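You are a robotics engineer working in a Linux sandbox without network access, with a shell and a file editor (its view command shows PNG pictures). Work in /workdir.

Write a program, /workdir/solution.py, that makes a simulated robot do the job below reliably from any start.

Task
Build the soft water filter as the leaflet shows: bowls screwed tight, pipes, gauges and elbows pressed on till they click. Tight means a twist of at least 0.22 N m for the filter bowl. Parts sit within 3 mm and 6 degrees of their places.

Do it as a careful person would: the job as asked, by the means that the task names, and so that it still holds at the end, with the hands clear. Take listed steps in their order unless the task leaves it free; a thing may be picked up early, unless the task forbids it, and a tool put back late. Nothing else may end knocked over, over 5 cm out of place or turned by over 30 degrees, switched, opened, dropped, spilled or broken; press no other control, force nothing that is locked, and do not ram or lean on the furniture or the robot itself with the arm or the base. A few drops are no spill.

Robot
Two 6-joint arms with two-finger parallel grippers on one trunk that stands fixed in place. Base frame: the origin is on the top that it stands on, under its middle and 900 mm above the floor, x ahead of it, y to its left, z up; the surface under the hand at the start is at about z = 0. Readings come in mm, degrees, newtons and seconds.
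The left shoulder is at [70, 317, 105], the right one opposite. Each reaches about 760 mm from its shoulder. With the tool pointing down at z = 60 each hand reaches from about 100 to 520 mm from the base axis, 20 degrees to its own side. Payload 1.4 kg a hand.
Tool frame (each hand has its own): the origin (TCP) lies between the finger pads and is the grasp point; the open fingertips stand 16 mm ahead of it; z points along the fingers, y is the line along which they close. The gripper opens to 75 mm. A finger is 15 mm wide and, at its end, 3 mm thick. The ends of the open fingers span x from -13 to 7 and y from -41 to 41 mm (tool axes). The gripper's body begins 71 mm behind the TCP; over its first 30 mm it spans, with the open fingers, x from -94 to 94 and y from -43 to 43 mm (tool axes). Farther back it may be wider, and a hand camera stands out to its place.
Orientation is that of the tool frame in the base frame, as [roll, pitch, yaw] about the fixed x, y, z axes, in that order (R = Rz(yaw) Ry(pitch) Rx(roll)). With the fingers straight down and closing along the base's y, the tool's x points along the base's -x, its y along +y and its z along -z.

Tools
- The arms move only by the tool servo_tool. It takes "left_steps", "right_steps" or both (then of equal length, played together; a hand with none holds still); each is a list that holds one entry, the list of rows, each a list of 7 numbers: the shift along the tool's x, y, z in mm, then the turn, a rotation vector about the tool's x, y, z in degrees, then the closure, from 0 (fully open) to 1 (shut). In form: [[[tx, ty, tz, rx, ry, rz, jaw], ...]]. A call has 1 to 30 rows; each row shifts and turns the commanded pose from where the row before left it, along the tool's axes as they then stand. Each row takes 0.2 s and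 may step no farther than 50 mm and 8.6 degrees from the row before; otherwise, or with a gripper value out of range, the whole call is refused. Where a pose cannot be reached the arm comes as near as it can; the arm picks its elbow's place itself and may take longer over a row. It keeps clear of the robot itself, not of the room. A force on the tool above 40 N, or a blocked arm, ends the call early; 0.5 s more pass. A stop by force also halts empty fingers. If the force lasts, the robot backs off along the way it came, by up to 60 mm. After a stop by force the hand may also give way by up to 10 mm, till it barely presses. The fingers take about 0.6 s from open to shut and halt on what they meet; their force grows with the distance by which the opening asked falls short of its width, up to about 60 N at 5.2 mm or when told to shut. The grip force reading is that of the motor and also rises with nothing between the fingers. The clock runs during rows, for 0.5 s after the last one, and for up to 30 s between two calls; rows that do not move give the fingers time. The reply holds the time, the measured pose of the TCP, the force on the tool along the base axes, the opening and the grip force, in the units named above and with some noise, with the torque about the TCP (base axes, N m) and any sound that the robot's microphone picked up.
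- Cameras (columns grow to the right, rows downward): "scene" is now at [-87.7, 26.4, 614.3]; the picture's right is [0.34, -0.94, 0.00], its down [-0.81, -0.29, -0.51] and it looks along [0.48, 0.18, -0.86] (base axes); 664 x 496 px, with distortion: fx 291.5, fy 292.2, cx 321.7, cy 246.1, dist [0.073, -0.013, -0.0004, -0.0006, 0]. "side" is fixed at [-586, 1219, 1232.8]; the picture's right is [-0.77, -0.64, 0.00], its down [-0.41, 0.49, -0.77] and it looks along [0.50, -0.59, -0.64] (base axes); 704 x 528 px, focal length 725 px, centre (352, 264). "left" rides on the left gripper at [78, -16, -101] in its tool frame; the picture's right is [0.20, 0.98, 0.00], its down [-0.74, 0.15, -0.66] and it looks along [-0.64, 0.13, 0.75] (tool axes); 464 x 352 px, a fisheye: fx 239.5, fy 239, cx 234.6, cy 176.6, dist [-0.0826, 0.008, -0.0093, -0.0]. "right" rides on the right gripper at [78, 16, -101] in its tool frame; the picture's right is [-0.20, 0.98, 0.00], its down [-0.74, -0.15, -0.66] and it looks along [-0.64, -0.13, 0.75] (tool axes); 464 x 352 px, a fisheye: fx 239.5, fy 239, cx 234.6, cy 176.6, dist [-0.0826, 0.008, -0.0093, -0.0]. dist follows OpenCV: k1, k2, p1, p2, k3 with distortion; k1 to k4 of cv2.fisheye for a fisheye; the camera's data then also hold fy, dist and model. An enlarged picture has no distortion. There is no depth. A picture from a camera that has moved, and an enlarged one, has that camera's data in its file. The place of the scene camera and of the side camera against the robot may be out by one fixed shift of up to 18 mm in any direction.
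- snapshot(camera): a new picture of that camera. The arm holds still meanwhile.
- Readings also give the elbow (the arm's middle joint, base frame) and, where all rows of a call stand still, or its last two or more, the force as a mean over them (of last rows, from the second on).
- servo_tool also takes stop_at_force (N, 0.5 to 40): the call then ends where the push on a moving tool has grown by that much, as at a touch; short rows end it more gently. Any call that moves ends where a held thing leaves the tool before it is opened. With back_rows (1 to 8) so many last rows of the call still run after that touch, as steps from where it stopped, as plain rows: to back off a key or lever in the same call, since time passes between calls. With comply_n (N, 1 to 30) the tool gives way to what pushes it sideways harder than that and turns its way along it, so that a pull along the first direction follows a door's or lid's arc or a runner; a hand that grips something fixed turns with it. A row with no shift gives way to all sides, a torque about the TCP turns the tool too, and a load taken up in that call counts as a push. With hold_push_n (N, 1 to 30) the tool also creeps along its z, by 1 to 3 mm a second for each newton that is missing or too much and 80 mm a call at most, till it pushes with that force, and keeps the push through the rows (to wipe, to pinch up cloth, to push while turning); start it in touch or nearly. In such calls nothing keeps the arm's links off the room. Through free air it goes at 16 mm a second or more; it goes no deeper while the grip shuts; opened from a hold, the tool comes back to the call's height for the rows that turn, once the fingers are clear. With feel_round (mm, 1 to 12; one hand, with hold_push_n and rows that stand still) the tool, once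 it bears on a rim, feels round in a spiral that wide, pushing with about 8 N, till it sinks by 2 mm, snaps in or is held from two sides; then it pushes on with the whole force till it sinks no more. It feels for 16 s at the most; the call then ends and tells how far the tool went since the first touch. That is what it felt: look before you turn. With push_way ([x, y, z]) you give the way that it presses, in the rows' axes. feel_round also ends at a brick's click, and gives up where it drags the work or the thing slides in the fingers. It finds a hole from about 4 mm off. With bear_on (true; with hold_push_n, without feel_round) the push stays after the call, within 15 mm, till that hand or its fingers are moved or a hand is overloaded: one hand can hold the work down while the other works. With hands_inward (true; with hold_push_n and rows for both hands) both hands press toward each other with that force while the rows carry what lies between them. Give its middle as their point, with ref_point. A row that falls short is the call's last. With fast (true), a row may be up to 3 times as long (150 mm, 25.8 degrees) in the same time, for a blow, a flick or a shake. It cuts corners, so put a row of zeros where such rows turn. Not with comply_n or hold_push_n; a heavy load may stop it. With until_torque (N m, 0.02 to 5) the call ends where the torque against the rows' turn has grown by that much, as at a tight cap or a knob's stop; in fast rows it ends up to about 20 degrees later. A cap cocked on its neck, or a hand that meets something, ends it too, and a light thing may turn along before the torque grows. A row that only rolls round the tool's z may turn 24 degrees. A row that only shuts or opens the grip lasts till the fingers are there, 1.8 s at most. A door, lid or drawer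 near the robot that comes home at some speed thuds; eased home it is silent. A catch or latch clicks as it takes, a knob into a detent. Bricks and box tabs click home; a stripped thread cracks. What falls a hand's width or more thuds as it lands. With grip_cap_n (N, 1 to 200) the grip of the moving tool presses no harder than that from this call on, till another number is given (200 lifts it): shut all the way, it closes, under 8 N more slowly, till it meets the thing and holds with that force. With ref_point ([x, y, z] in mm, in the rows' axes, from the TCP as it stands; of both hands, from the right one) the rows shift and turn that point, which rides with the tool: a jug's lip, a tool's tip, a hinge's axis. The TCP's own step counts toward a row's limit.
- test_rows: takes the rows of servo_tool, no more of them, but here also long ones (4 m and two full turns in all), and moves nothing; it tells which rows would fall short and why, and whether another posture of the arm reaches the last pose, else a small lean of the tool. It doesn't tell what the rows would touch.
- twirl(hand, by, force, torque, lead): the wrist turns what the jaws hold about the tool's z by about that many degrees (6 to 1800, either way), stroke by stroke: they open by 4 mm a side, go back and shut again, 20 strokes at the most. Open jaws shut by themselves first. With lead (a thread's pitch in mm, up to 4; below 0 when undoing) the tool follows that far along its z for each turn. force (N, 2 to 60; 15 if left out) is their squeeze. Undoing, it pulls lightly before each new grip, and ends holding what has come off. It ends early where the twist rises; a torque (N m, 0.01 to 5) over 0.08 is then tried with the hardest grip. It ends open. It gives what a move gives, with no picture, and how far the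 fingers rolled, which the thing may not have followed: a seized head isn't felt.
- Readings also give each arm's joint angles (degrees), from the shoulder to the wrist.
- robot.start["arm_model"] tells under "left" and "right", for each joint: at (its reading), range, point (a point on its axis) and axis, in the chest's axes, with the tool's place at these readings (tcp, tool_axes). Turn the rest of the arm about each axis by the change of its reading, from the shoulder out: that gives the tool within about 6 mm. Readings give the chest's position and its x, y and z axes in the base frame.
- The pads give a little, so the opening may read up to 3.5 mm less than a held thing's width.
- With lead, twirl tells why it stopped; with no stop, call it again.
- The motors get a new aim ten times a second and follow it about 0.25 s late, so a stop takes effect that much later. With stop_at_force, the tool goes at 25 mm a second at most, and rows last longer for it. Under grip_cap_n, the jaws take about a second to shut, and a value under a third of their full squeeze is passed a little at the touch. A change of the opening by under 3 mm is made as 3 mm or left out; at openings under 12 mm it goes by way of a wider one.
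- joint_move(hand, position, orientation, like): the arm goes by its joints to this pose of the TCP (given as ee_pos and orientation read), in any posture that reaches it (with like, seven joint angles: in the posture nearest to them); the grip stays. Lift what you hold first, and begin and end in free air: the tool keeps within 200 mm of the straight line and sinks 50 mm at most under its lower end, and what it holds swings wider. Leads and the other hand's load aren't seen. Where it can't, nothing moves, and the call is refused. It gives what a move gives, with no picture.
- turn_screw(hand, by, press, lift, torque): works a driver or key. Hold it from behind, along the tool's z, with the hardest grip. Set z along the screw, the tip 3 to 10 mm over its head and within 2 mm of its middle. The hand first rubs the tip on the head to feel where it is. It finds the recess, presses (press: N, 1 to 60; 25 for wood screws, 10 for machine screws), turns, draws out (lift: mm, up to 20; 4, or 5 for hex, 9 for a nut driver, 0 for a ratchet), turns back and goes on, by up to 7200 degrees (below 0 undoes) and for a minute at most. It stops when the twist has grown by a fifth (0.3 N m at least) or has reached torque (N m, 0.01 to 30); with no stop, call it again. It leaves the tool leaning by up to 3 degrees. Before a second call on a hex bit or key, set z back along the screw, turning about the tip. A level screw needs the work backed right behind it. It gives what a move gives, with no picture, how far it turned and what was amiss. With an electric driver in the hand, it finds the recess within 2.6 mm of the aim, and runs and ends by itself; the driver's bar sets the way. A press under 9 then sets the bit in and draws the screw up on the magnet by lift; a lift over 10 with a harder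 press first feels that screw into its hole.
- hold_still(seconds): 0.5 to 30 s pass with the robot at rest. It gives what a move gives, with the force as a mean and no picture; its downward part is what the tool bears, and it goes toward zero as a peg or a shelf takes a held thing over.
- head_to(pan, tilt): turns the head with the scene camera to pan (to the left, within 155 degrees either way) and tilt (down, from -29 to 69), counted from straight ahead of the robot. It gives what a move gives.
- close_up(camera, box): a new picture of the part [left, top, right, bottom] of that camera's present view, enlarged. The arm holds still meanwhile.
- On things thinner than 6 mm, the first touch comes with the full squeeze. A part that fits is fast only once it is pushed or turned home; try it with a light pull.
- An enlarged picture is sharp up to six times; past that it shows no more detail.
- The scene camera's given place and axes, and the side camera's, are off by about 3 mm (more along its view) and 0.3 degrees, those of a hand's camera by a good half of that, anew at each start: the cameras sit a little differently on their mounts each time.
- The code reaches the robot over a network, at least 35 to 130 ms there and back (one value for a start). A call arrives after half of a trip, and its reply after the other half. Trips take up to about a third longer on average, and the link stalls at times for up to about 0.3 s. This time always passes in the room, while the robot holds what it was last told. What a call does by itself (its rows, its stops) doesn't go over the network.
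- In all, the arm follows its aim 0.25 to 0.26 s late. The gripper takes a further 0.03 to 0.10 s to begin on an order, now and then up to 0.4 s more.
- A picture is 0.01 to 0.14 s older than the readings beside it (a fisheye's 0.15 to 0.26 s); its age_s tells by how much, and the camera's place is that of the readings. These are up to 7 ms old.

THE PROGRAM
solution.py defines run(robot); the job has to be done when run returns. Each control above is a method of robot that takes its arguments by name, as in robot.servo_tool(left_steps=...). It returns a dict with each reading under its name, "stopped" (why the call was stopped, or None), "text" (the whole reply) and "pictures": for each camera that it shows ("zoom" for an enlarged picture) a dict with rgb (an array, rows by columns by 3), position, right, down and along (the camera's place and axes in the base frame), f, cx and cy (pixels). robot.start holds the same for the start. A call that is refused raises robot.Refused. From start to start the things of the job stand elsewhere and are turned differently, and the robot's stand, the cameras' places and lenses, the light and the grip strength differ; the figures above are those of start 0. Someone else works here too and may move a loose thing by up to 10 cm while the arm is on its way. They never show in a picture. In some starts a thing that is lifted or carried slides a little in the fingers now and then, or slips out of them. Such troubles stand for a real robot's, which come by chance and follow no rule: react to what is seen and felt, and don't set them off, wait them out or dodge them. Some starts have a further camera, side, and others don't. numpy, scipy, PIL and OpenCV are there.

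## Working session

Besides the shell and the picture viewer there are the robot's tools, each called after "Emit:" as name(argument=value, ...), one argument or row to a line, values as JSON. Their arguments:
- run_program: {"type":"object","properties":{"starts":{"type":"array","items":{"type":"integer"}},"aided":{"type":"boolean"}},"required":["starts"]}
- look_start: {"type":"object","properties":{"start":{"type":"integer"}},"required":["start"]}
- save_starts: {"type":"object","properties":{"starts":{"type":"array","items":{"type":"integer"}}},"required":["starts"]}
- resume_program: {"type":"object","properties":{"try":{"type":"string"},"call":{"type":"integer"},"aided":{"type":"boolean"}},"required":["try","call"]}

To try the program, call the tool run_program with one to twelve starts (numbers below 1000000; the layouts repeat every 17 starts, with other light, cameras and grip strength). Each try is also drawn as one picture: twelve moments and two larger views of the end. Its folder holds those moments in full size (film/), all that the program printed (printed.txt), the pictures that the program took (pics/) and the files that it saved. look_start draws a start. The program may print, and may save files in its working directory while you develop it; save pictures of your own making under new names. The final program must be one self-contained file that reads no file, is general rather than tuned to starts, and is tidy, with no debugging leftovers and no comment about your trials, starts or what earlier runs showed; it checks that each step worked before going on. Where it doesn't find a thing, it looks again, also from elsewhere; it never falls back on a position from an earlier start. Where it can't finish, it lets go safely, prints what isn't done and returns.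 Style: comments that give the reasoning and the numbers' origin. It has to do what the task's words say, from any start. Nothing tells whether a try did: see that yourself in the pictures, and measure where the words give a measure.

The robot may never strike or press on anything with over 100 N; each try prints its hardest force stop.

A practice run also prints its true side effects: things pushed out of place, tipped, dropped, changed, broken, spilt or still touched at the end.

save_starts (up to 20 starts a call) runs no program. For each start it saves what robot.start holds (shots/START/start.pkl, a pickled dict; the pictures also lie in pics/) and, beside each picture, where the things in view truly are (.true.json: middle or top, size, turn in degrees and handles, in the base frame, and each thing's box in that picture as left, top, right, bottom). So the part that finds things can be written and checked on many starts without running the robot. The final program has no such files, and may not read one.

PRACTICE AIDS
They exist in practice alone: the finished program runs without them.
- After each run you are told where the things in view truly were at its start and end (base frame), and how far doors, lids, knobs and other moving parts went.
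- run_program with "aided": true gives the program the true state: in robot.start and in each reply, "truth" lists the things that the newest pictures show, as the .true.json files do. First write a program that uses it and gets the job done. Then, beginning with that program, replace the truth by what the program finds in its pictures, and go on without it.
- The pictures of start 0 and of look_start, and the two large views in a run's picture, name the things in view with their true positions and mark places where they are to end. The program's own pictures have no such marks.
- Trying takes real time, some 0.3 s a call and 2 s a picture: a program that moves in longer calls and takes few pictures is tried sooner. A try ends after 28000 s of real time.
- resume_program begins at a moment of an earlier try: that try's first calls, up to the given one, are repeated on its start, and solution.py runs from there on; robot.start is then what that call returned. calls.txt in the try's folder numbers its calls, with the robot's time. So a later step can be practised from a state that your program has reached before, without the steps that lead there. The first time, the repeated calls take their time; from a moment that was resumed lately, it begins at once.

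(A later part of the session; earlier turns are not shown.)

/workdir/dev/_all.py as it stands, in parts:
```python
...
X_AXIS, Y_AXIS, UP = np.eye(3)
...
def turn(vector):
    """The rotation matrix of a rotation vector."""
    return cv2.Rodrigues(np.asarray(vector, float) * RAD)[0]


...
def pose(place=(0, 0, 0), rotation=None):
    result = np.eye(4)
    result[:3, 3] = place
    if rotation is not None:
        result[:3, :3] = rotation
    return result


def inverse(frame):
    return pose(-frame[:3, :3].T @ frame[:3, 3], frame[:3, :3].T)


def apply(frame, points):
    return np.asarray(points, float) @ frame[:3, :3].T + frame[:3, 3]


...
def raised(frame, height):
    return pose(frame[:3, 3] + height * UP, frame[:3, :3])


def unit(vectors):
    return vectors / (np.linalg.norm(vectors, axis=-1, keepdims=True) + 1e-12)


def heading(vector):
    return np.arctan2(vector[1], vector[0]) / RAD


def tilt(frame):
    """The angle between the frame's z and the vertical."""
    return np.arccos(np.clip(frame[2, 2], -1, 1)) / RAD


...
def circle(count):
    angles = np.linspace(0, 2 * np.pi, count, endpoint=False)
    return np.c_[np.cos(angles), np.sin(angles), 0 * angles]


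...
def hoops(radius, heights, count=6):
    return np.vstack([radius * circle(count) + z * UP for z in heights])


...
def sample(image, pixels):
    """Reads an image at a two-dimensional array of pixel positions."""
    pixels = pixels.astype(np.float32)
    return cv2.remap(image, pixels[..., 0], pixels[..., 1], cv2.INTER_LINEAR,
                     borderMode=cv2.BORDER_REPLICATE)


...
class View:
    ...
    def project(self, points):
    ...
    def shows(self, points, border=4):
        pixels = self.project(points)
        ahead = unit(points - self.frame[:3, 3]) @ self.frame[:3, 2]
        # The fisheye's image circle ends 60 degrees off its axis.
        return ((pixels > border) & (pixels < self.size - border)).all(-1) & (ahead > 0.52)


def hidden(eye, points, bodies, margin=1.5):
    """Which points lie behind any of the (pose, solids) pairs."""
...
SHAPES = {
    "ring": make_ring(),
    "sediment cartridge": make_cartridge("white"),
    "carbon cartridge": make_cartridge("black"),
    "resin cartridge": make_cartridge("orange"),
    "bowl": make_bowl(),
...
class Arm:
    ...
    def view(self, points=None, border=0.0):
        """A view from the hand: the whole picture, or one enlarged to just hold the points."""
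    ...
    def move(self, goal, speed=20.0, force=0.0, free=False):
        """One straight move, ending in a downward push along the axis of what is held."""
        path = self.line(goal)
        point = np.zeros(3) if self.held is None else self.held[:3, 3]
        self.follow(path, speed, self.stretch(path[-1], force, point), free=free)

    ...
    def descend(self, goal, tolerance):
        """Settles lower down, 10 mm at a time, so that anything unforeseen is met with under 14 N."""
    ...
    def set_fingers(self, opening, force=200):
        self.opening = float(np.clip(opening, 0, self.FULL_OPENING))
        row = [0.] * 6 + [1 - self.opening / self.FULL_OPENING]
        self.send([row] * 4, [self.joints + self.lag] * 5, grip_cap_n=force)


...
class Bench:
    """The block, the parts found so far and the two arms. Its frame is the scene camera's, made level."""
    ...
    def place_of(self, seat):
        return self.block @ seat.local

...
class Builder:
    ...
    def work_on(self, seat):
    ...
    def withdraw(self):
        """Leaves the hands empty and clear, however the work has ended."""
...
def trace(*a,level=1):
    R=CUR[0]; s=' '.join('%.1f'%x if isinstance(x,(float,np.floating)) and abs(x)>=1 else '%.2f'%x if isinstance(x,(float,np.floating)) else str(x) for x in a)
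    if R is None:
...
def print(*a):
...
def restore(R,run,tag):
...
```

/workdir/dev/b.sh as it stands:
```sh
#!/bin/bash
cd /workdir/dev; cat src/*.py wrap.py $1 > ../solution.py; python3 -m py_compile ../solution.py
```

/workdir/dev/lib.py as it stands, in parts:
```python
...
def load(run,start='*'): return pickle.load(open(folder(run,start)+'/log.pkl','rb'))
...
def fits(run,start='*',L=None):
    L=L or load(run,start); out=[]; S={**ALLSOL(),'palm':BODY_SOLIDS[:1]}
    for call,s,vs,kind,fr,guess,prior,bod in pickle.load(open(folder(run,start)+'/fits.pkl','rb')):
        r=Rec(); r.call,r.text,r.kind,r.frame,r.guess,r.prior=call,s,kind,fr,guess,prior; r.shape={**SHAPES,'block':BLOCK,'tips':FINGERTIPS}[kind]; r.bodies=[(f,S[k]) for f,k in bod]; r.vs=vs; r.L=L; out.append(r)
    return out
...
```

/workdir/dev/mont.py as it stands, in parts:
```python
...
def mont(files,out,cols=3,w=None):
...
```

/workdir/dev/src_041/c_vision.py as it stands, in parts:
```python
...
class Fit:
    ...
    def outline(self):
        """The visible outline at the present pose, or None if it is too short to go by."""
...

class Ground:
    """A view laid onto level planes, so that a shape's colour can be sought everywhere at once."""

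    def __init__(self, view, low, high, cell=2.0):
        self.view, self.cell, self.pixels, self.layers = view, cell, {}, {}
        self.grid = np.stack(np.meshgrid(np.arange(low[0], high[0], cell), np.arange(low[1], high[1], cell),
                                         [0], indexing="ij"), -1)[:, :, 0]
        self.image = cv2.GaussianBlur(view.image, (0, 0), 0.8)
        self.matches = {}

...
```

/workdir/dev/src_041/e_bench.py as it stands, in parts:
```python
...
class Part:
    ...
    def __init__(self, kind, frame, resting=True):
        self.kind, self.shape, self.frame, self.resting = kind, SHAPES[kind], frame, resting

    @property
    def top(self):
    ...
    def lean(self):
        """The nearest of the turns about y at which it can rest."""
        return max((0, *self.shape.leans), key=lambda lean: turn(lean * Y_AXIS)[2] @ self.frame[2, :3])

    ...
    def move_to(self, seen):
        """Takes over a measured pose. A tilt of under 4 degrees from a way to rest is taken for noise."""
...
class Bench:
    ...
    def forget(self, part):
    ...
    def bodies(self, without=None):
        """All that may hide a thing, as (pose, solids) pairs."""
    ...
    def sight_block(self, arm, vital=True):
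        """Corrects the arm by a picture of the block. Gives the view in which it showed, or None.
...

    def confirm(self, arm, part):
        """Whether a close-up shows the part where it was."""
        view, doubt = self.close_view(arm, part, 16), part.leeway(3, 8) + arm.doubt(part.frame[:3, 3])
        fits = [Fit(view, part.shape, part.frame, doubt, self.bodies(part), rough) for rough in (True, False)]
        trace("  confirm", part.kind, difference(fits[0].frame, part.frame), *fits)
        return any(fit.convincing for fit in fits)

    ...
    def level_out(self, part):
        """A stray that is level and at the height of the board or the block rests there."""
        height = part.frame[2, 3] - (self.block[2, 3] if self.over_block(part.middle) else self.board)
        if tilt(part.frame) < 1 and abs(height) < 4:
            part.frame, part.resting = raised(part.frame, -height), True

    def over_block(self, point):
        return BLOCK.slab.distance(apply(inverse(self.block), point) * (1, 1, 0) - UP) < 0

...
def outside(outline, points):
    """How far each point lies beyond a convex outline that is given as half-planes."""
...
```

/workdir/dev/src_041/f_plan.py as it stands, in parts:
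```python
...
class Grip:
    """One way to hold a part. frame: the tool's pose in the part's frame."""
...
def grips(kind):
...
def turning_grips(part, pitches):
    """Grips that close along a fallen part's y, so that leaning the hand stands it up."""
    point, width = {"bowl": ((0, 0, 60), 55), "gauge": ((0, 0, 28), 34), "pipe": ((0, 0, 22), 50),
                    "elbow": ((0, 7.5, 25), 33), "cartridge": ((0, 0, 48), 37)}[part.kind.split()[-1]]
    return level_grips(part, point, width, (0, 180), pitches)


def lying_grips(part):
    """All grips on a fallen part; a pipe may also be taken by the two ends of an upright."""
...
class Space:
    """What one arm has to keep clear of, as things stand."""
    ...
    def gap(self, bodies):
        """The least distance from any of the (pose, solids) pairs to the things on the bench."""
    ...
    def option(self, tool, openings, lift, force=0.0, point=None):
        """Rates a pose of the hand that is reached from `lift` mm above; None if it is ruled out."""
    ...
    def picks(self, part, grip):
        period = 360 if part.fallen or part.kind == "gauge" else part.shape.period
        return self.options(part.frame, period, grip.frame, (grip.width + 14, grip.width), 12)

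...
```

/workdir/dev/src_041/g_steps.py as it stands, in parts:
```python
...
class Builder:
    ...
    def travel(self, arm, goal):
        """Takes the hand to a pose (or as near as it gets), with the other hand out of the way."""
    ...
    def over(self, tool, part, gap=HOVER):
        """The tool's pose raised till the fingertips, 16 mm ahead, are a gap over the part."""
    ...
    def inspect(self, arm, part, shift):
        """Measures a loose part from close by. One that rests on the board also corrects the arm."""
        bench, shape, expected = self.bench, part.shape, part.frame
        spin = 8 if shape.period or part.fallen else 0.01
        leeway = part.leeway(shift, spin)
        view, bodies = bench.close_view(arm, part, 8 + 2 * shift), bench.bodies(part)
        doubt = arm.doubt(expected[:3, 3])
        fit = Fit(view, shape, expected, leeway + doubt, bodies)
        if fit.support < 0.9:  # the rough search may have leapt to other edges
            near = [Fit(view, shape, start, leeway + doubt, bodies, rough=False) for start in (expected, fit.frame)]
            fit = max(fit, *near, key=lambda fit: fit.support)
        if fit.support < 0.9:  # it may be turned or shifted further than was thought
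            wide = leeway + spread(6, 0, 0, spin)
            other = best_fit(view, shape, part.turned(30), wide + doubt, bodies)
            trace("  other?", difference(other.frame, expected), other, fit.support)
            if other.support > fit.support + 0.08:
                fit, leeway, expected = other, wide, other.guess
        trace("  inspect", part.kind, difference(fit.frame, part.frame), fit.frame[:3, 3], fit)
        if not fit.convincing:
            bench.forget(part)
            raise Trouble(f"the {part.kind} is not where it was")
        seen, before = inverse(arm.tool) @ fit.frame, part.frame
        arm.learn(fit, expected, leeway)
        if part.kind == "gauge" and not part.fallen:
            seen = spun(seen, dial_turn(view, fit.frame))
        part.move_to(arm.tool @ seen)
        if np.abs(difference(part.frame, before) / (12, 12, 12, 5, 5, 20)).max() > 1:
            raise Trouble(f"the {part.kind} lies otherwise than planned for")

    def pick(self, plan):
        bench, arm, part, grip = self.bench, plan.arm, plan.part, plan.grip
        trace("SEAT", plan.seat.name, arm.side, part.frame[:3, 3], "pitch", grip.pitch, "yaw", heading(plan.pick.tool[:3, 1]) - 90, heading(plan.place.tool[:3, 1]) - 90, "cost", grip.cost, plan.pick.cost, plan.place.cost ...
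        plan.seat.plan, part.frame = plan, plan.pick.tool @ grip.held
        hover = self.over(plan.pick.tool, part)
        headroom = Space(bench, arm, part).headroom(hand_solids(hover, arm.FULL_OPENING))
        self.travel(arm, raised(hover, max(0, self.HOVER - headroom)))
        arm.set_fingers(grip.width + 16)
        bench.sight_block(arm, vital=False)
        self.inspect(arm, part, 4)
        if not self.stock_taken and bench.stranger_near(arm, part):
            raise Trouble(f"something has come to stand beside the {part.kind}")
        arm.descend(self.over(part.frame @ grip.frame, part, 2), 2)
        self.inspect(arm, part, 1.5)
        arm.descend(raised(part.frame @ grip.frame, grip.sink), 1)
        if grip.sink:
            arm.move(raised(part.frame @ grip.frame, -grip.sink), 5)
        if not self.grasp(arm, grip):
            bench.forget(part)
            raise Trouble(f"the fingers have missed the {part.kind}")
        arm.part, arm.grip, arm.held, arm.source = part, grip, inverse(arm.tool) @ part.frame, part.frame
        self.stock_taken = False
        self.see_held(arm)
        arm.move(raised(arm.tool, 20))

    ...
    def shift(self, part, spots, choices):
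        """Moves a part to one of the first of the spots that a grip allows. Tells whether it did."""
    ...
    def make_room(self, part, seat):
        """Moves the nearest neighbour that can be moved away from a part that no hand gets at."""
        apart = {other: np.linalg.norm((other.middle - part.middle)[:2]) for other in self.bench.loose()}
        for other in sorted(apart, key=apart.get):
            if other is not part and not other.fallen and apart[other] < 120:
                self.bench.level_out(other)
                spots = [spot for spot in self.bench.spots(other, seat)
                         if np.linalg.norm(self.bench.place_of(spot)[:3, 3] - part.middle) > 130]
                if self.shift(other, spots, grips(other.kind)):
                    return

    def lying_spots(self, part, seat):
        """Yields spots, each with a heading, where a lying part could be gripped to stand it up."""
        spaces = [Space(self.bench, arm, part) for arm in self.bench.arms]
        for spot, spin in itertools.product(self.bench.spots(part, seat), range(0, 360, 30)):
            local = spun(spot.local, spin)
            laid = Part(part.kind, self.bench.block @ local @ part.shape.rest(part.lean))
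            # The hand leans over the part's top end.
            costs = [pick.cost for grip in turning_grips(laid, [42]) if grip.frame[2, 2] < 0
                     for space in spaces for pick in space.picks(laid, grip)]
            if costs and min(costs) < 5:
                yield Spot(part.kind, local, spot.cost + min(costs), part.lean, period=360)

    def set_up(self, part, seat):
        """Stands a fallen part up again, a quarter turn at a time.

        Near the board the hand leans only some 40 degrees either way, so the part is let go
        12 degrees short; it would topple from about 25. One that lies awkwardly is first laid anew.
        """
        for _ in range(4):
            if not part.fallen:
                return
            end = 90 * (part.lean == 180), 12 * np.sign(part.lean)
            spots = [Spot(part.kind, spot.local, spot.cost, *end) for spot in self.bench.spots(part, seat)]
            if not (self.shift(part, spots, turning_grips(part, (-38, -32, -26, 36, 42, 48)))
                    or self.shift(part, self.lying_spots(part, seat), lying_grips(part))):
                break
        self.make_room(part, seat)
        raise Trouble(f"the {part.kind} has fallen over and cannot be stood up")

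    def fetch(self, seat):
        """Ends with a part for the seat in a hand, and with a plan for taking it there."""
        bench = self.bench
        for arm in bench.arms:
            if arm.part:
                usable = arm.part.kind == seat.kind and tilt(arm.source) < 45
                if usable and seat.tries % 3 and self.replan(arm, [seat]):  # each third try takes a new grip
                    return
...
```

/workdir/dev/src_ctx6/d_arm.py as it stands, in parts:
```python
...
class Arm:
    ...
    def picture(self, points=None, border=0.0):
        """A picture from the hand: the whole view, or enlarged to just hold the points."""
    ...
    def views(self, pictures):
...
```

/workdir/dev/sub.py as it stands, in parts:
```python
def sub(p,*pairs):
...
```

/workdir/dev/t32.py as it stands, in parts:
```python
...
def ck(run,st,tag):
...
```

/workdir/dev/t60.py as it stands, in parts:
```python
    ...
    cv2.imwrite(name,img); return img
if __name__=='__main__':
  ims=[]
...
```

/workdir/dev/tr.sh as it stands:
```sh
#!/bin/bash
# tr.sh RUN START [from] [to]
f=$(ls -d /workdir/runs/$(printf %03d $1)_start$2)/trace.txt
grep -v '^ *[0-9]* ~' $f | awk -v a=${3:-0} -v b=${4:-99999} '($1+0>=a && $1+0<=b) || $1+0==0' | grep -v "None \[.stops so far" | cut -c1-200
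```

View /workdir/m.png

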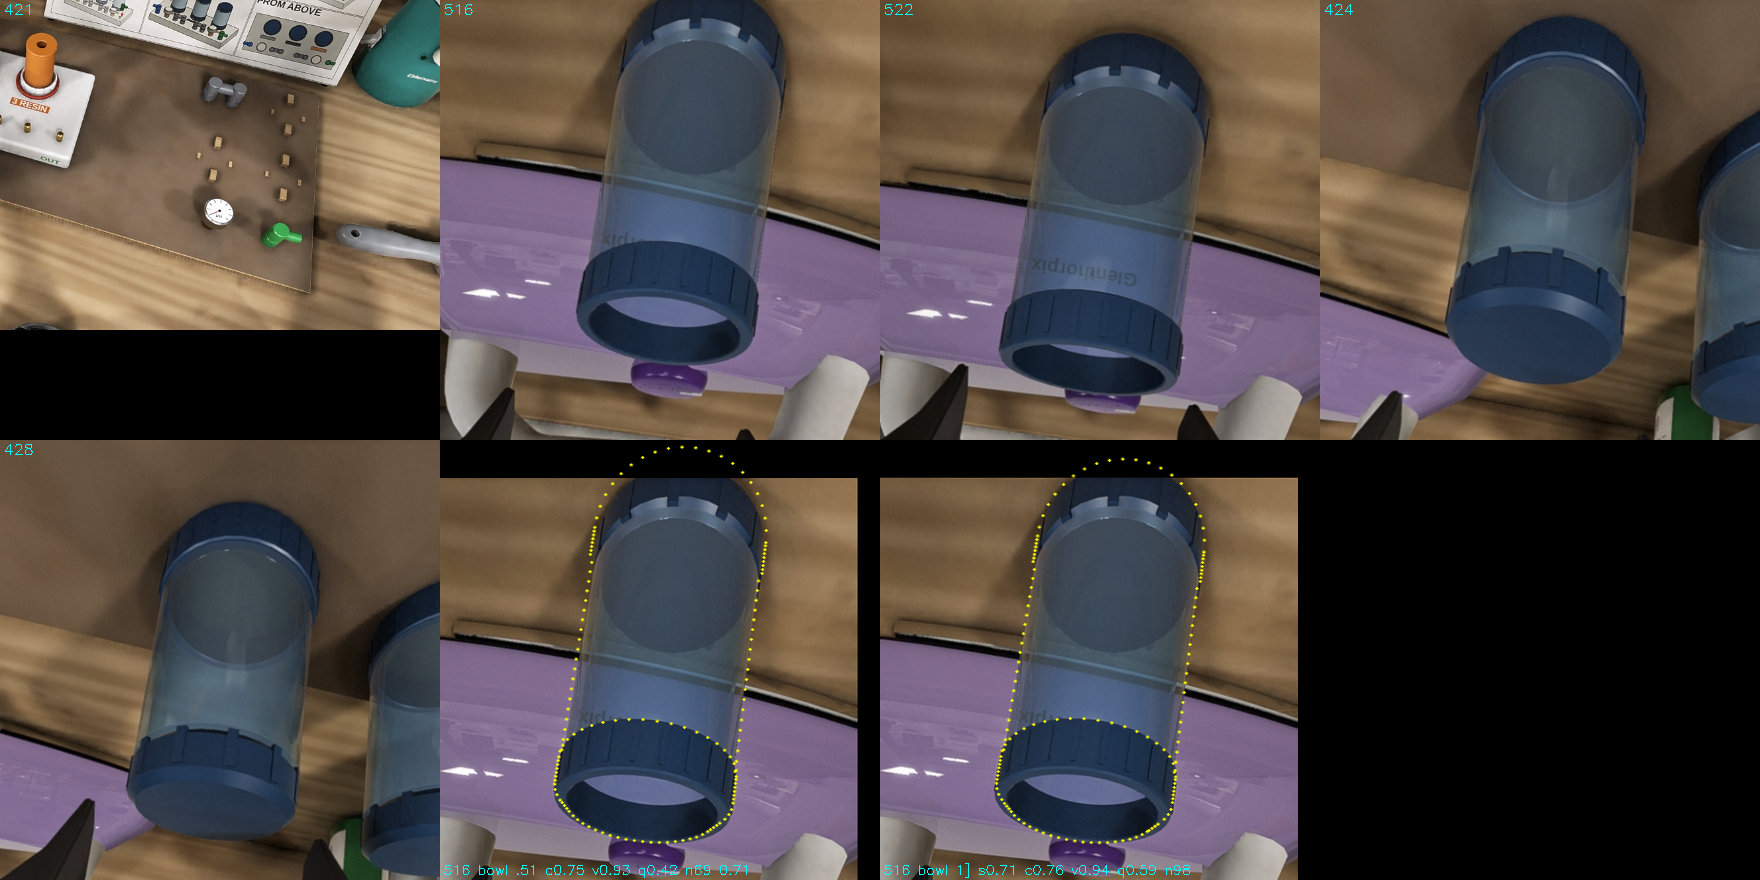

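```bash
cd /workdir/dev; cat > t61.py <<'EOF'
from lib import *
import os
from multiprocessing import Pool
def job(d):
    run,st=os.path.basename(d).split('_start'); run=int(run); out=[]
    try: L=load(run,st); F=fits(run,st,L)
    except Exception as e: return out
    for f in F:
        if f.kind=='bowl' and f.text.strip().startswith('inspect') and tilt(f.frame)<20:
            v=f.views[0]
            pts=apply(f.frame,np.vstack([hoops(r,[92],r*2) for r in (4,8,12,16,20)]))
            ok=v.shows(pts)&~hidden(v.frame[:3,3],pts,f.bodies)
            if ok.sum()<20: continue
            lg=np.log(sample(v.image,v.project(pts[ok])[None])[0]+8)
            sp=np.linalg.norm(np.subtract(*np.percentile(lg,(93,7),axis=0)))/np.sqrt(3)
            out.append((sp,run,st,f.call,ok.mean(),f.text[-34:]))
    return out
if __name__=='__main__':
    D=[d for d in sorted(glob.glob('/workdir/runs/0[34]*_start*')) if os.path.exists(d+'/fits.pkl')]
    print(len(D))
    with Pool(4) as p: R=sum(p.map(job,D[-70:]),[])
    R.sort(reverse=True); print(len(R))
    for r in R[:25]: print('%.2f'%r[0],*r[1:])
    print(np.percentile([r[0] for r in R],(50,75,90,95)).round(3).tolist())
    print([('%.2f'%r[0],r[3]) for r in R if r[1]==42 and r[2]=='22'])
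EOF
nproc; time python3 t61.py
```

```text
2
79
414
1.30 40 1 259 1.0  13.9] s0.27 c0.33 v1.00 q0.14 n39
1.30 42 22 516 1.0   1.1] s0.71 c0.76 v0.94 q0.59 n98
1.20 42 22 545 1.0  12.1] s0.59 c0.78 v1.00 q0.49 n85
1.09 42 22 541 1.0 13.5] s0.69 c0.79 v1.00 q0.59 n101
0.97 39 61 304 1.0  11.7] s0.25 c0.18 v0.96 q0.11 n35
0.95 40 8 327 1.0  16.7] s0.16 c0.16 v1.00 q0.07 n24
0.93 37 78 230 1.0  18.1] s0.16 c0.34 v1.00 q0.08 n23
0.88 39 92 317 1.0  18.1] s0.19 c0.22 v1.00 q0.09 n28
0.81 40 6 220 1.0  12.5] s0.33 c0.31 v1.00 q0.17 n48
0.81 41 104 280 1.0  18.3] s0.22 c0.22 v1.00 q0.10 n33
0.79 34 73 635 1.0  21.1] s0.27 c0.26 v1.00 q0.13 n39
0.76 42 22 522 1.0  3.2] s0.71 c0.79 v1.00 q0.61 n105
0.56 40 11 322 1.0  13.5] s0.80 c0.67 v0.79 q0.62 n92
0.53 40 11 327 1.0  13.4] s0.83 c0.62 v0.77 q0.61 n94
0.51 42 22 473 1.0  9.5] s0.86 c0.70 v0.97 q0.68 n122
0.50 37 76 600 1.0 14. ] s0.84 c0.62 v0.94 q0.61 n116
0.50 41 102 294 1.0 12.5] s0.90 c0.87 v1.00 q0.82 n132
0.49 41 110 659 1.0 12.8] s0.83 c0.69 v0.94 q0.65 n114
0.49 41 102 676 1.0 12.1] s0.85 c0.76 v0.93 q0.71 n116
0.48 41 109 660 1.0  8.6] s0.82 c0.77 v0.98 q0.69 n118
0.48 39 73 293 1.0 17.3] s0.88 c0.62 v0.93 q0.64 n119
0.46 37 84 614 1.0 11.9] s0.84 c0.71 v1.00 q0.67 n123
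0.46 37 85 612 1.0 23.3] s0.84 c0.71 v0.92 q0.67 n113
0.45 41 100 647 1.0 15.8] s0.83 c0.70 v0.98 q0.66 n120
0.45 40 0 329 1.0 12.8] s0.84 c0.77 v1.00 q0.70 n123
[0.183, 0.345, 0.41, 0.469]
[('1.30', 516), ('1.20', 545), ('1.09', 541), ('0.76', 522), ('0.51', 473), ('0.40', 478), ('0.22', 428), ('0.15', 424), ('0.13', 344), ('0.10', 339)]
real	0m7.710s
user	0m11.224s
sys	0m1.903s
```

```bash
cd /workdir/dev; python3 - <<'EOF'
from lib import *
ims=[]
for run,st,c in ((40,11,322),(42,22,473),(37,76,600),(41,102,294),(41,110,659),(42,22,522),(42,22,541),(42,22,545)):
    L=load(run,st); f=[f for f in fits(run,st,L) if f.call==c and f.text.strip().startswith('inspect')][0]
    v=f.views[0]; im=v.picture['rgb'][...,::-1].copy()
    for u in v.project(apply(f.frame,hoops(20,[92],40))): cv2.circle(im,tuple(u.astype(int)),1,(0,255,255),-1)
    im=cv2.resize(im,(400,int(400*im.shape[0]/im.shape[1]))); ims.append(im)
mont(ims,'/workdir/m.png',4)
EOF
```

```text
(no output)
```

View /workdir/m.png

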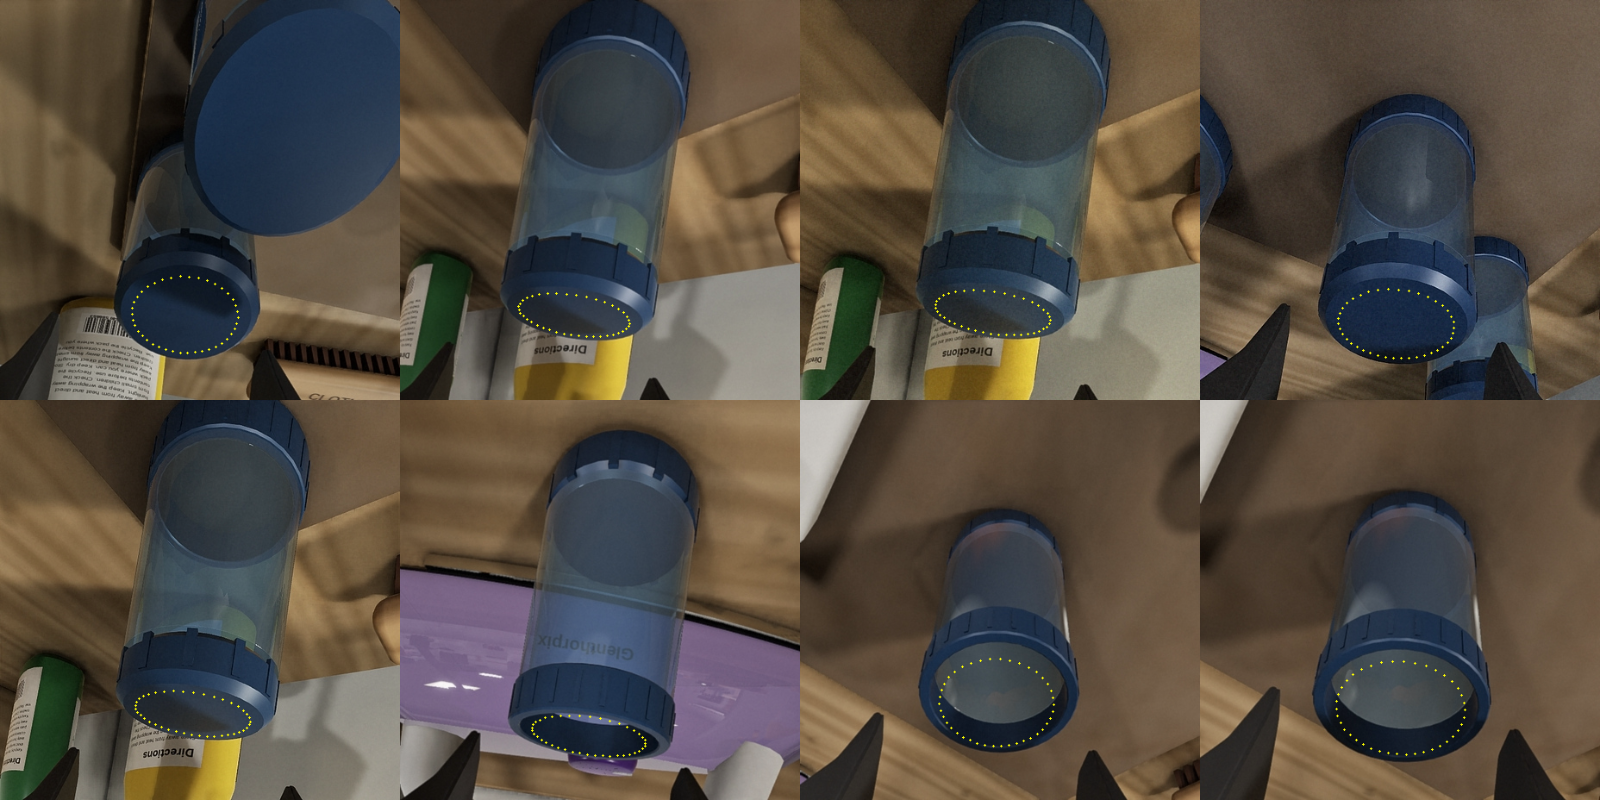

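```bash
cd /workdir/dev; cat > t61.py <<'EOF'
from lib import *
import os
from multiprocessing import Pool
def step(view,frame):
    top=apply(frame,SHAPES["bowl"].height*UP)
    away=unit((top-view.frame[:3,3])*(1,1,0))
    lines=top+np.arange(-8,9,2)[:,None,None]*np.cross(UP,away)+np.arange(-19,20)[:,None]*away
    level=np.log(sample(view.image,view.project(lines)).mean(-1)+8)
    return np.median((level[:,:-4]-level[:,4:]).max(1))
def job(d):
    run,st=os.path.basename(d).split('_start'); run=int(run); out=[]
    try: L=load(run,st); F=fits(run,st,L)
    except Exception as e: return out
    for f in F:
        if f.kind=='bowl' and f.text.strip().startswith('inspect') and tilt(f.frame)<20 and float(f.text.split(' q')[-1][:4])>0.4:
            out.append((step(f.views[0],f.frame),run,st,f.call,f.text[-34:]))
    return out
if __name__=='__main__':
    D=[d for d in sorted(glob.glob('/workdir/runs/0[234]*_start*')) if os.path.exists(d+'/fits.pkl')]
    print(len(D))
    with Pool(2) as p: R=sum(p.map(job,D[-130:]),[])
    R.sort(reverse=True); print(len(R))
    for r in R[:16]: print('%.2f'%r[0],*r[1:])
    print(np.percentile([r[0] for r in R],(50,75,90,95)).round(3).tolist())
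    print([('%.2f'%r[0],r[3]) for r in R if r[1]==42 and r[2]=='22'])
EOF
time python3 t61.py; grep -l -E "found bowl \[[^]]*\] 90" /workdir/runs/*/trace.txt; grep -c "DROPPED bowl" /workdir/runs/*/trace.txt | grep -v ":0"
```

```text
119
637
0.93 42 22 516   1.1] s0.71 c0.76 v0.94 q0.59 n98
0.87 42 22 545  12.1] s0.59 c0.78 v1.00 q0.49 n85
0.86 42 22 541 13.5] s0.69 c0.79 v1.00 q0.59 n101
0.66 42 22 522  3.2] s0.71 c0.79 v1.00 q0.61 n105
0.44 41 102 294 12.5] s0.90 c0.87 v1.00 q0.82 n132
0.28 30 61 420 10. ] s0.86 c0.83 v1.00 q0.75 n125
0.28 30 61 423 10. ] s0.87 c0.77 v1.00 q0.73 n127
0.28 36 8 451 17.7] s0.77 c0.79 v1.00 q0.66 n113
0.28 20 23 736 12.8] s0.78 c0.82 v1.00 q0.68 n114
0.27 33 13 422 14.5] s0.72 c0.81 v1.00 q0.62 n105
0.27 41 104 298 17.7] s0.91 c0.86 v1.00 q0.82 n134
0.27 20 23 747 13.3] s0.75 c0.81 v1.00 q0.65 n109
0.26 33 13 424 14.2] s0.81 c0.78 v1.00 q0.69 n119
0.26 40 6 233 10.9] s0.80 c0.79 v1.00 q0.68 n117
0.26 36 8 453 17.4] s0.83 c0.76 v1.00 q0.69 n122
0.25 23 32 756 13. ] s0.80 c0.74 v1.00 q0.66 n118
[0.08, 0.112, 0.159, 0.204]
[('0.93', 516), ('0.87', 545), ('0.86', 541), ('0.66', 522), ('0.17', 473), ('0.12', 428), ('0.09', 344), ('0.06', 424), ('0.04', 339), ('0.02', 478)]
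/workdir/runs/031_start8/trace.txt
/workdir/runs/033_start13/trace.txt
/workdir/runs/036_start8/trace.txt
/workdir/runs/031_start3/trace.txt:3
/workdir/runs/031_start8/trace.txt:3
/workdir/runs/032_start1/trace.txt:1
/workdir/runs/033_start13/trace.txt:1
/workdir/runs/036_start1/trace.txt:1
/workdir/runs/036_start8/trace.txt:1
/workdir/runs/042_start22/trace.txt:1
/workdir/runs/042_start24/trace.txt:1
real	0m7.970s
user	0m11.444s
sys	0m1.855s
```

```bash
cd /workdir/dev; cat sub.py; cat > ed.py <<'EOF'
from sub import sub
sub('src/c_vision.py','''class Ground:
''','''def mouth_up(view, frame):
    """Whether a standing bowl, whose outline is alike either way up, is open at the top.

    Looking into it, the dark collar ends sharply against the glass: log(brightness) falls by 0.65
    or more within 4 mm. Shadows and gleams on the closed cap make no more than 0.35.
    """
    top = apply(frame, SHAPES["bowl"].height * UP)
    away = unit((top - view.frame[:3, 3]) * (1, 1, 0))
    lines = top + np.arange(-8, 9, 2)[:, None, None] * np.cross(UP, away) + np.arange(-15, 20)[:, None] * away
    level = np.log(sample(view.image, view.project(lines)).mean(-1) + 8)
    return np.median((level[:, :-4] - level[:, 4:]).max(1)) > 0.5


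class Ground:
''')
sub('src/e_bench.py','''        self.kind, self.shape, self.frame, self.resting = kind, SHAPES[kind], frame, resting
''','''        self.kind, self.shape, self.frame, self.resting = kind, SHAPES[kind], frame, resting
        self.strayed = not resting
''')
sub('src/e_bench.py','''max((0, *self.shape.leans), key=lambda lean''','''max((0, 180, *self.shape.leans), key=lambda lean''')
sub('src/e_bench.py','''    def confirm(self, arm, part):
''','''    def in_view(self, arm, part):
        """Whether enough of a part's outline shows to the hand's camera past the known things."""
        eye = (arm.tool @ arm.mount)[:3, 3]
        points = apply(part.frame, part.shape.outline(apply(inverse(part.frame), eye))[:, :3])
        return hidden(eye, points, self.bodies(part)).mean() < 0.7

    def confirm(self, arm, part):
''')
sub('src/e_bench.py','''            part.frame, part.resting = raised(part.frame, -height), True
''','''            part.frame, part.resting = raised(part.frame, -height), True
        elif part.fallen:  # one view tells its height poorly, and too low a guess rules out every grip
            part.frame = raised(part.frame, max(0, self.board - part.bottom))
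''')
sub('src/f_plan.py','''[part.kind.split()[-1]]
    return level_grips''','''[part.kind.split()[-1]]
    if part.kind == "bowl" and part.lean == 180:  # by its upper end, or that would meet the palm
        point = 0, 0, 28
    return level_grips''')
sub('src/f_plan.py','''        period = 360 if part.fallen or part.kind == "gauge" else part.shape.period
        return self.options(part.frame, period, grip.frame''','''        any_side = part.lean == 180 or not (part.fallen or part.kind == "gauge")
        return self.options(part.frame, part.shape.period if any_side else 360, grip.frame''')
sub('src/g_steps.py','''        part.move_to(arm.tool @ seen)
''','''        if part.kind == "bowl" and part.strayed and not part.fallen and mouth_up(view, fit.frame):
            seen, part.resting = seen @ pose(shape.height * UP, turn(180 * Y_AXIS)), False
        part.move_to(arm.tool @ seen)
''')
sub('src/g_steps.py','''        self.inspect(arm, part, 1.5)
''','''        if bench.in_view(arm, part):  # from lower down, a tall neighbour may hide it
            self.inspect(arm, part, 1.5)
''')
sub('src/g_steps.py','''        """Moves the nearest neighbour that can be moved away from a part that no hand gets at."""''',
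'''        """Frees a part that no hand gets at: moves its nearest neighbour away, or else pushes it out."""''')
sub('src/g_steps.py','''                if self.shift(other, spots, grips(other.kind)):
                    return
''','''                if self.shift(other, spots, grips(other.kind)):
                    return
        self.push_out(part)

    def pushes(self, arm, part):
        """Yields the ways to slide a part 60 mm with the shut fingers, as (cost, arm, first pose, last pose)."""
        bench = self.bench
        beside, apart = Space(bench, arm), Space(bench, arm, part)
        lifted = raised(part.frame, bench.board + 3 - part.bottom)
        for way in circle(12):
            end = part.middle + 60 * way
            slid = [(pose(run * way) @ lifted, part.shape.solids) for run in (15, 30, 45, 60)]
            if apart.gap(slid) < -1 or outside(bench.kit, end) > max(0, outside(bench.kit, part.middle)):
                continue
            room = min([np.linalg.norm((apart.cloud - end)[:, :2], axis=1).min()]
                       + [np.linalg.norm((end - other.base)[:2]) - 140 for other in bench.arms])
            start = part.middle + way * ((apply(part.frame, part.shape.corners) - part.middle) @ way).min() - 14 * way
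            for yaw, pitch in itertools.product(range(0, 360, 90), (0, 15, 30)):
                grip = Grip(2.5, 2, heading(way) + yaw, pitch, 0)
                tools = [pose((*(start + run * way)[:2], bench.board)) @ grip.frame for run in (0, 37, 74)]
                options = [space.option(tool, (0, 0), 30) for space, tool in zip((beside, apart, apart), tools)]
                if all(options):
                    yield sum(option.cost for option in options) - min(room, 80) / 4, arm, tools[0], tools[-1]

    def push_out(self, part):
        """Slides a part along the board to where there is more room, and leaves it to be sought there."""
        bench = self.bench
        ways = [way for arm in bench.arms for way in self.pushes(arm, part)]
        if ways and not bench.over_block(part.middle):
            _, arm, first, last = min(ways, key=lambda way: way[0])
            trace("  push", arm.side, first[:3, 3], last[:3, 3], heading(first[:3, 1]) - 90, tilt(first), _)
            self.travel(arm, self.over(first, part))
            arm.set_fingers(0, 15)
            bench.sight_block(arm, vital=False)
            arm.descend(first, 2)
            bench.forget(part)
            arm.move(last, 8)
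            arm.move(raised(arm.tool, part.shape.height))
''')
EOF
python3 ed.py; grep -n "level_out" src/*.py
cat > t62.py <<'EOF'
from t60 import *
ims=[]
for st in (24,29):
    B=ck(42,st,'failed first link pipe'); b=B.bench
    part=[p for p in b.parts if p.fallen and p.kind=='link pipe'][0]
    b.level_out(part); t=time.time()
    ways=sorted([w for a in b.arms for w in B.pushes(a,part)],key=lambda w:w[0]); print(st,len(ways),time.time()-t)
    for w in ways[:5]: print('%.1f'%w[0],w[1].side,w[2][:3,3],w[3][:3,3],'yaw %.0f tilt %.0f'%(heading(w[2][:3,1])-90,180-tilt(w[2])))
    print('picks',[(g.pitch,g.width,[round(o.cost,1) for o in Space(b,b.arms[0],part).picks(part,g)]) for g in lying_grips(part) if Space(b,b.arms[0],part).picks(part,g)])
EOF
python3 t62.py
```

```text
def sub(p,*pairs):
    p='/workdir/dev/'+('src/' if p[1]=='_' else '')+p; s=open(p).read()
    for a,b in zip(pairs[::2],pairs[1::2]):
        assert s.count(a)==1,(p,a,s.count(a)); s=s.replace(a,b)
    open(p,'w').write(s)
src/e_bench.py:352:    def level_out(self, part):
src/g_steps.py:382:                self.bench.level_out(other)
src/g_steps.py:468:                bench.level_out(part)
24 7 0.987196683883667
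4.1 left [206.6 286.6  38.2] [206.6 360.6  38.2] yaw -90 tilt 0
10.7 left [206.6 376.5  38.2] [206.6 302.5  38.2] yaw 90 tilt 0
11.0 left [206.6 290.   39.5] [206.6 364.   39.5] yaw -90 tilt 15
17.6 left [206.6 371.2  39.5] [206.6 297.2  39.5] yaw -90 tilt 15
20.9 left [206.6 291.9  39.5] [206.6 365.9  39.5] yaw 90 tilt 15
picks []
29 7 1.7243518829345703
-9.0 left [316.5 374.1  31.2] [252.4 411.1  31.2] yaw 60 tilt 0
-8.3 left [311.7 371.8  32.6] [247.6 408.8  32.6] yaw -30 tilt 30
-7.7 left [247.1 368.9  32.5] [311.2 405.9  32.5] yaw 30 tilt 15
-6.3 left [244.1 372.2  31.2] [308.2 409.2  31.2] yaw -240 tilt 0
-5.2 left [244.8 371.   32.6] [308.9 408.   32.6] yaw -60 tilt 30
picks [(36, 50, [np.float64(4.5)]), (48, 50, [np.float64(4.5)]), (-24, np.float64(32.0), [np.float64(2.4)]), (-12, np.float64(32.0), [np.float64(2.2)]), (0, np.float64(32.0), [np.float64(2.3)]), (12, np.float64(32.0), [np.float64(2.3)]), (24, np.float64(32.0), [np.float64(7.3)]), (36, np.float64(32.0), [np.float64(11.4)])]
```

```bash
cd /workdir/dev; cat > ed.py <<'EOF'
from sub import sub
sub('src/g_steps.py','''        self.push_out(part)

''','''        if part.strayed and not self.bench.over_block(part.middle):
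            self.push_out(part)

''','''        if ways and not bench.over_block(part.middle):
''','''        if ways:
''','''            self.travel(arm, self.over(first, part))
            arm.set_fingers(0, 15)
''','''            arm.set_fingers(0, 15)
            self.travel(arm, self.over(first, part))
''')
EOF
python3 ed.py; grep -l restore e*.py; cat $(grep -l restore e*.py | tail -1); grep checkpoint /workdir/runs/042_start2[249]/trace.txt | grep -E "failed|sediment bowl"; sed -n '635,640p' /workdir/runs/042_start24/calls.txt | cut -c1-150
```

```text
/workdir/runs/042_start22/trace.txt: 513    checkpoint sediment bowl 513
/workdir/runs/042_start22/trace.txt:1128    checkpoint failed sediment bowl 1128
/workdir/runs/042_start24/trace.txt: 538    checkpoint sediment bowl 538
/workdir/runs/042_start24/trace.txt: 637    checkpoint failed first link pipe 637
/workdir/runs/042_start29/trace.txt: 483    checkpoint failed carbon cartridge 483
/workdir/runs/042_start29/trace.txt: 681    checkpoint sediment bowl 681
/workdir/runs/042_start29/trace.txt: 811    checkpoint failed first link pipe 811
635 1254.6 s servo_tool
636 1254.7 s close_up
637 1268.3 s servo_tool
638 1274.8 s servo_tool
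639 1276.4 s servo_tool
640 1276.5 s close_up
```

```bash
cd /workdir/dev; sed -n '513p' /workdir/runs/042_start22/calls.txt; grep -E "^(275|483|811) " /workdir/runs/042_start29/calls.txt; cat > mk16.py <<'EOF'
import sys
run,tag,seat=sys.argv[1:4]
open('e16.py','w').write(f'''
def screw(s,seat): seat.fast=True
Builder.screw=screw
_review=Builder.review
def review(s,seat,arm):
    h=_review(s,seat,arm)
    if seat.kind=='bowl': seat.part.frame=raised(s.bench.place_of(seat),h); return 0
    return h
Builder.review=review
def main(R):
    B=restore(R,{run!r},{tag!r})
    for p in B.bench.parts: p.__dict__.setdefault('strayed',not p.resting)
    seat=next(s for s in B.bench.seats if s.name=={seat!r})
    junk=[p for p in B.bench.parts if p.kind=='junk']
    if junk:
        _m=Bench.missing; Bench.missing=lambda s,k: 0 if k=='carbon cartridge' else _m(s,k)
    B.work_on(seat); B.withdraw(); print(seat.name,seat.done)
''')
EOF
python3 mk16.py 042_start22 "sediment bowl" "sediment bowl"; ./b.sh e16.py
```

```text
513 1106.1 s servo_tool
275 634.8 s servo_tool
483 1004.2 s servo_tool
811 1670.6 s servo_tool
```

Emit:
resume_program(
  try="042_start22",
  call=513,
)

```text
start 22: the program ran to its end; ended at 2186 s after 940 calls; force stops 0; side effects: none; picture: runs/043_start22/film.png
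truly, at the start (base frame, mm): filter block middle [319.0, 191.0, 35.0], turned -90.0 degrees; sealing ring middle [324.0, -144.0, 19.0], turned -90.0 degrees; sediment cartridge middle [334.0, 491.0, 47.0], turned -90.0 degrees; sealing ring middle [324.0, -229.0, 19.0], turned -90.0 degrees; carbon cartridge middle [334.0, 576.0, 47.0], turned -90.0 degrees; sealing ring middle [424.0, -229.0, 19.0], turned -90.0 degrees; resin cartridge middle [334.0, 406.0, 47.0], turned -90.0 degrees; filter bowl middle [429.0, 406.0, 55.0], turned -90.0 degrees; filter bowl middle [429.0, 491.0, 55.0], turned -90.0 degrees; filter bowl middle [429.0, 576.0, 55.0], turned -90.0 degrees; inlet elbow middle [234.0, 568.0, 26.0], turned -90.0 degrees; outlet elbow middle [234.0, -227.0, 26.0], turned -90.0 degrees; pressure gauge middle [234.0, 491.0, 27.0], turned -90.0 degrees; link pipe middle [234.0, 413.0, 25.0], turned -90.0 degrees; pressure gauge middle [234.0, -149.0, 27.0], turned -90.0 degrees; link pipe middle [424.0, -139.0, 25.0], turned -90.0 degrees
truly, at the end (base frame, mm): filter block middle [320.0, 191.0, 35.0], turned -90.0 degrees; sealing ring middle [352.0, 280.0, 42.0], turned -26.0 degrees; sediment cartridge middle [352.0, 280.0, 77.0], turned -139.0 degrees; sealing ring middle [353.0, 190.0, 42.0], turned -60.0 degrees; carbon cartridge middle [352.0, 191.0, 77.0], turned -106.0 degrees; sealing ring middle [351.0, 101.0, 42.0], turned -95.0 degrees; resin cartridge middle [351.0, 101.0, 77.0], turned -150.0 degrees; filter bowl middle [352.0, 429.0, 55.0], turned 15.0 degrees; filter bowl middle [352.0, 101.0, 98.0], turned -135.0 degrees; filter bowl middle [352.0, 191.0, 98.0], turned -165.0 degrees; inlet elbow middle [235.0, 568.0, 26.0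], turned -90.0 degrees; outlet elbow middle [235.0, -227.0, 26.0], turned -90.0 degrees; pressure gauge middle [235.0, 491.0, 27.0], turned -90.0 degrees; link pipe middle [235.0, 413.0, 25.0], turned -90.0 degrees; pressure gauge middle [235.0, -149.0, 27.0], turned -90.0 degrees; link pipe middle [425.0, -139.0, 25.0], turned -90.0 degrees
sediment bowl: the bowl does not go on
sediment bowl: the left hand does not get to its place
sediment bowl: the bowl does not go on
sediment bowl: the bowl does not go on
sediment bowl: the left hand does not get to its place
sediment bowl: the left hand does not get to its place
sediment bowl: the left hand does not get to its place
sediment bowl: the bowl does not go on
sediment bowl: the left hand does not get to its place
sediment bowl: the left hand does not get to its place
sediment bowl False
cpu 143
```

```bash
cd /workdir/dev; ./tr.sh 43 22 0 70 | head -70
```

```text
   0  SEAT free spot left [524.1 338.3   8.6] pitch 45 yaw -11.6 30.0 cost 1.7 14.8 0.00
   3    other? [ 6.7  4.7 -6.6 -0.4 -1.6  0. ] s0.55 c0.75 v0.93 q0.45 n75 0.64
   3    inspect bowl [ 9.4  5.2 -7.2 -0.1 -2.5  0. ] [533.5 343.5   1.4] s0.64 c0.76 v0.93 q0.53 n87
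   4    foreign 0 0
   9    other? [ 4.7  0.1 -2.9 -0.4 -2.8 -0. ] s0.73 c0.79 v1.00 q0.62 n107 0.76
   9    inspect bowl [ 4.8  0.1 -2.7 -0.4 -3.2 -0.1] [537.  343.2   2.8] s0.76 c0.79 v1.00 q0.65 n112
  16    gripped 54.7 58.0
  17    slid? bowl [ 3.7 -0.7 -2.2 -0.1 -2.  -0.1] s0.71 c0.70 v0.88 q0.56 n92 0.68
  17    held bowl [ 3.4 -0.5 -2.2 -0.  -1.8  0. ] [54.1  0.2 67.2] s0.68 c0.68 v0.84 q0.53 n84
  20    slid? bowl [ 0.1 -0.1  0.1  0.  -0.3  0.1] s0.72 c0.87 v0.88 q0.65 n94 0.68
  20    held bowl [ 0.1  0.1  0.   0.  -0.2  0. ] [54.   0.3 67.2] s0.68 c0.87 v0.88 q0.61 n88
  27  SEAT sediment bowl left [350.4 442.    8.6] pitch 15 yaw 30.0 -0.02 cost 0.01 0.00 0.32
  30    other? [-3.4 -2.3  4.7  0.7 -0.9  0. ] s0.63 c0.80 v1.00 q0.54 n91 0.70
  30    inspect bowl [-3.5 -2.3  5.   0.9 -0.9  0. ] [346.8 439.7  13.6] s0.70 c0.79 v1.00 q0.60 n101
  31    foreign 0 0
  34    other? [ 0.4 -0.   1.   0.7 -1.4  0. ] s0.57 c0.76 v1.00 q0.47 n82 0.58
  34    inspect bowl [ 0.4  0.2  0.8  0.6 -1.   0. ] [345.4 438.6  11.7] s0.58 c0.71 v1.00 q0.47 n85
  39    gripped 54.7 57.7
  40    slid? bowl [ 2.5  1.7 -0.9  1.5 -1.9  0. ] s0.67 c0.79 v0.86 q0.57 n84 0.63
  40    held bowl [ 2.4  1.6 -1.1  1.4 -1.5  0. ] [17.7  0.  84.6] s0.63 c0.78 v0.86 q0.53 n79
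  43    slid? bowl [ 0.2  0.1  0.3 -0.2 -0.6  0.1] s0.70 c0.85 v0.85 q0.63 n86 0.70
  43    held bowl [ 0.2  0.1  0.3 -0.2 -0.6 -0. ] [17.5  0.1 84.4] s0.70 c0.85 v0.85 q0.63 n86
  44    block left [-0.4 -0.7 -0.7 -0.1  0.2 -0.1] s0.98 c0.96 v0.29 q0.56 n142
  44    offset [-1.1  1.7 21.1]
  50    slid? bowl [ 0.1  0.  -0.2 -0.  -0.   0.1] s0.65 c0.83 v0.85 q0.57 n80 0.64
  50    held bowl [ 0.  -0.  -0.  -0.1 -0.1 -0. ] [17.5  0.1 84.4] s0.64 c0.83 v0.85 q0.56 n79
  51    block left [-0.1 -0.2 -0.1 -0.   0.   0. ] s0.99 c0.97 v0.33 q0.63 n160
  51    offset [1.4 0.6 0.5]
  55    slid? bowl [ 0.1  0.  -0.1  0.   0.1 -0. ] s0.66 c0.82 v0.85 q0.58 n81 0.65
  55    held bowl [ 0.   0.  -0.1  0.   0.   0. ] [17.4  0.1 84.5] s0.65 c0.82 v0.85 q0.57 n80
  56    block left [-0.1  0.2 -0.2  0.   0.   0. ] s0.98 c0.97 v0.33 q0.63 n159
  56    offset [-0.   0.7  0.8]
  57    entered 70.0 72.4 [0.9, 0.4, 6.9]
  59    slid? bowl [ 0.  0. -0. -0. -0.  0.] s0.64 c0.82 v0.85 q0.56 n79 0.64
  59    held bowl [ 0. -0.  0. -0. -0. -0.] [17.4  0.1 84.5] s0.64 c0.82 v0.85 q0.56 n79
  60    block left [ 0.  -0.4 -0.2 -0.   0.  -0. ] s0.98 c0.97 v0.34 q0.65 n164
  60    offset [-0.5  0.6  0.7]
  62    slid? bowl [-0.  0.  0.  0.  0. -0.] s0.66 c0.81 v0.85 q0.57 n81 0.64
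  62    held bowl [0. 0. 0. 0. 0. 0.] [17.4  0.1 84.5] s0.64 c0.82 v0.85 q0.56 n79
  63    block left [ 0.1 -0.2  0.   0.   0.  -0.1] s0.98 c0.97 v0.34 q0.64 n163
  63    offset [-0.6  0.4  1.1]
  64    entered 70.0 72.4 [1.6, -0.2, 7.6]
  66    slid? bowl [ 0.   0.  -0.1  0.   0.   0. ] s0.65 c0.82 v0.85 q0.57 n80 0.65
  66    held bowl [ 0.  0. -0. -0.  0.  0.] [17.4  0.1 84.5] s0.65 c0.82 v0.85 q0.57 n80
  67    block left [-0.1 -0.  -0.1  0.   0.  -0. ] s0.98 c0.97 v0.33 q0.63 n161
  67    offset [-0.4  0.6  0.6]
  69    slid? bowl [ 0.   0.  -0.1  0.   0.   0. ] s0.65 c0.82 v0.85 q0.57 n80 0.64
  69    held bowl [-0.  0.  0.  0. -0. -0.] [17.4  0.1 84.5] s0.64 c0.82 v0.85 q0.56 n79
  70    block left [ 0.1 -0.4 -0.1 -0.   0.   0. ] s0.98 c0.97 v0.34 q0.64 n163
  70    offset [-0.4  0.5  0.9]
```

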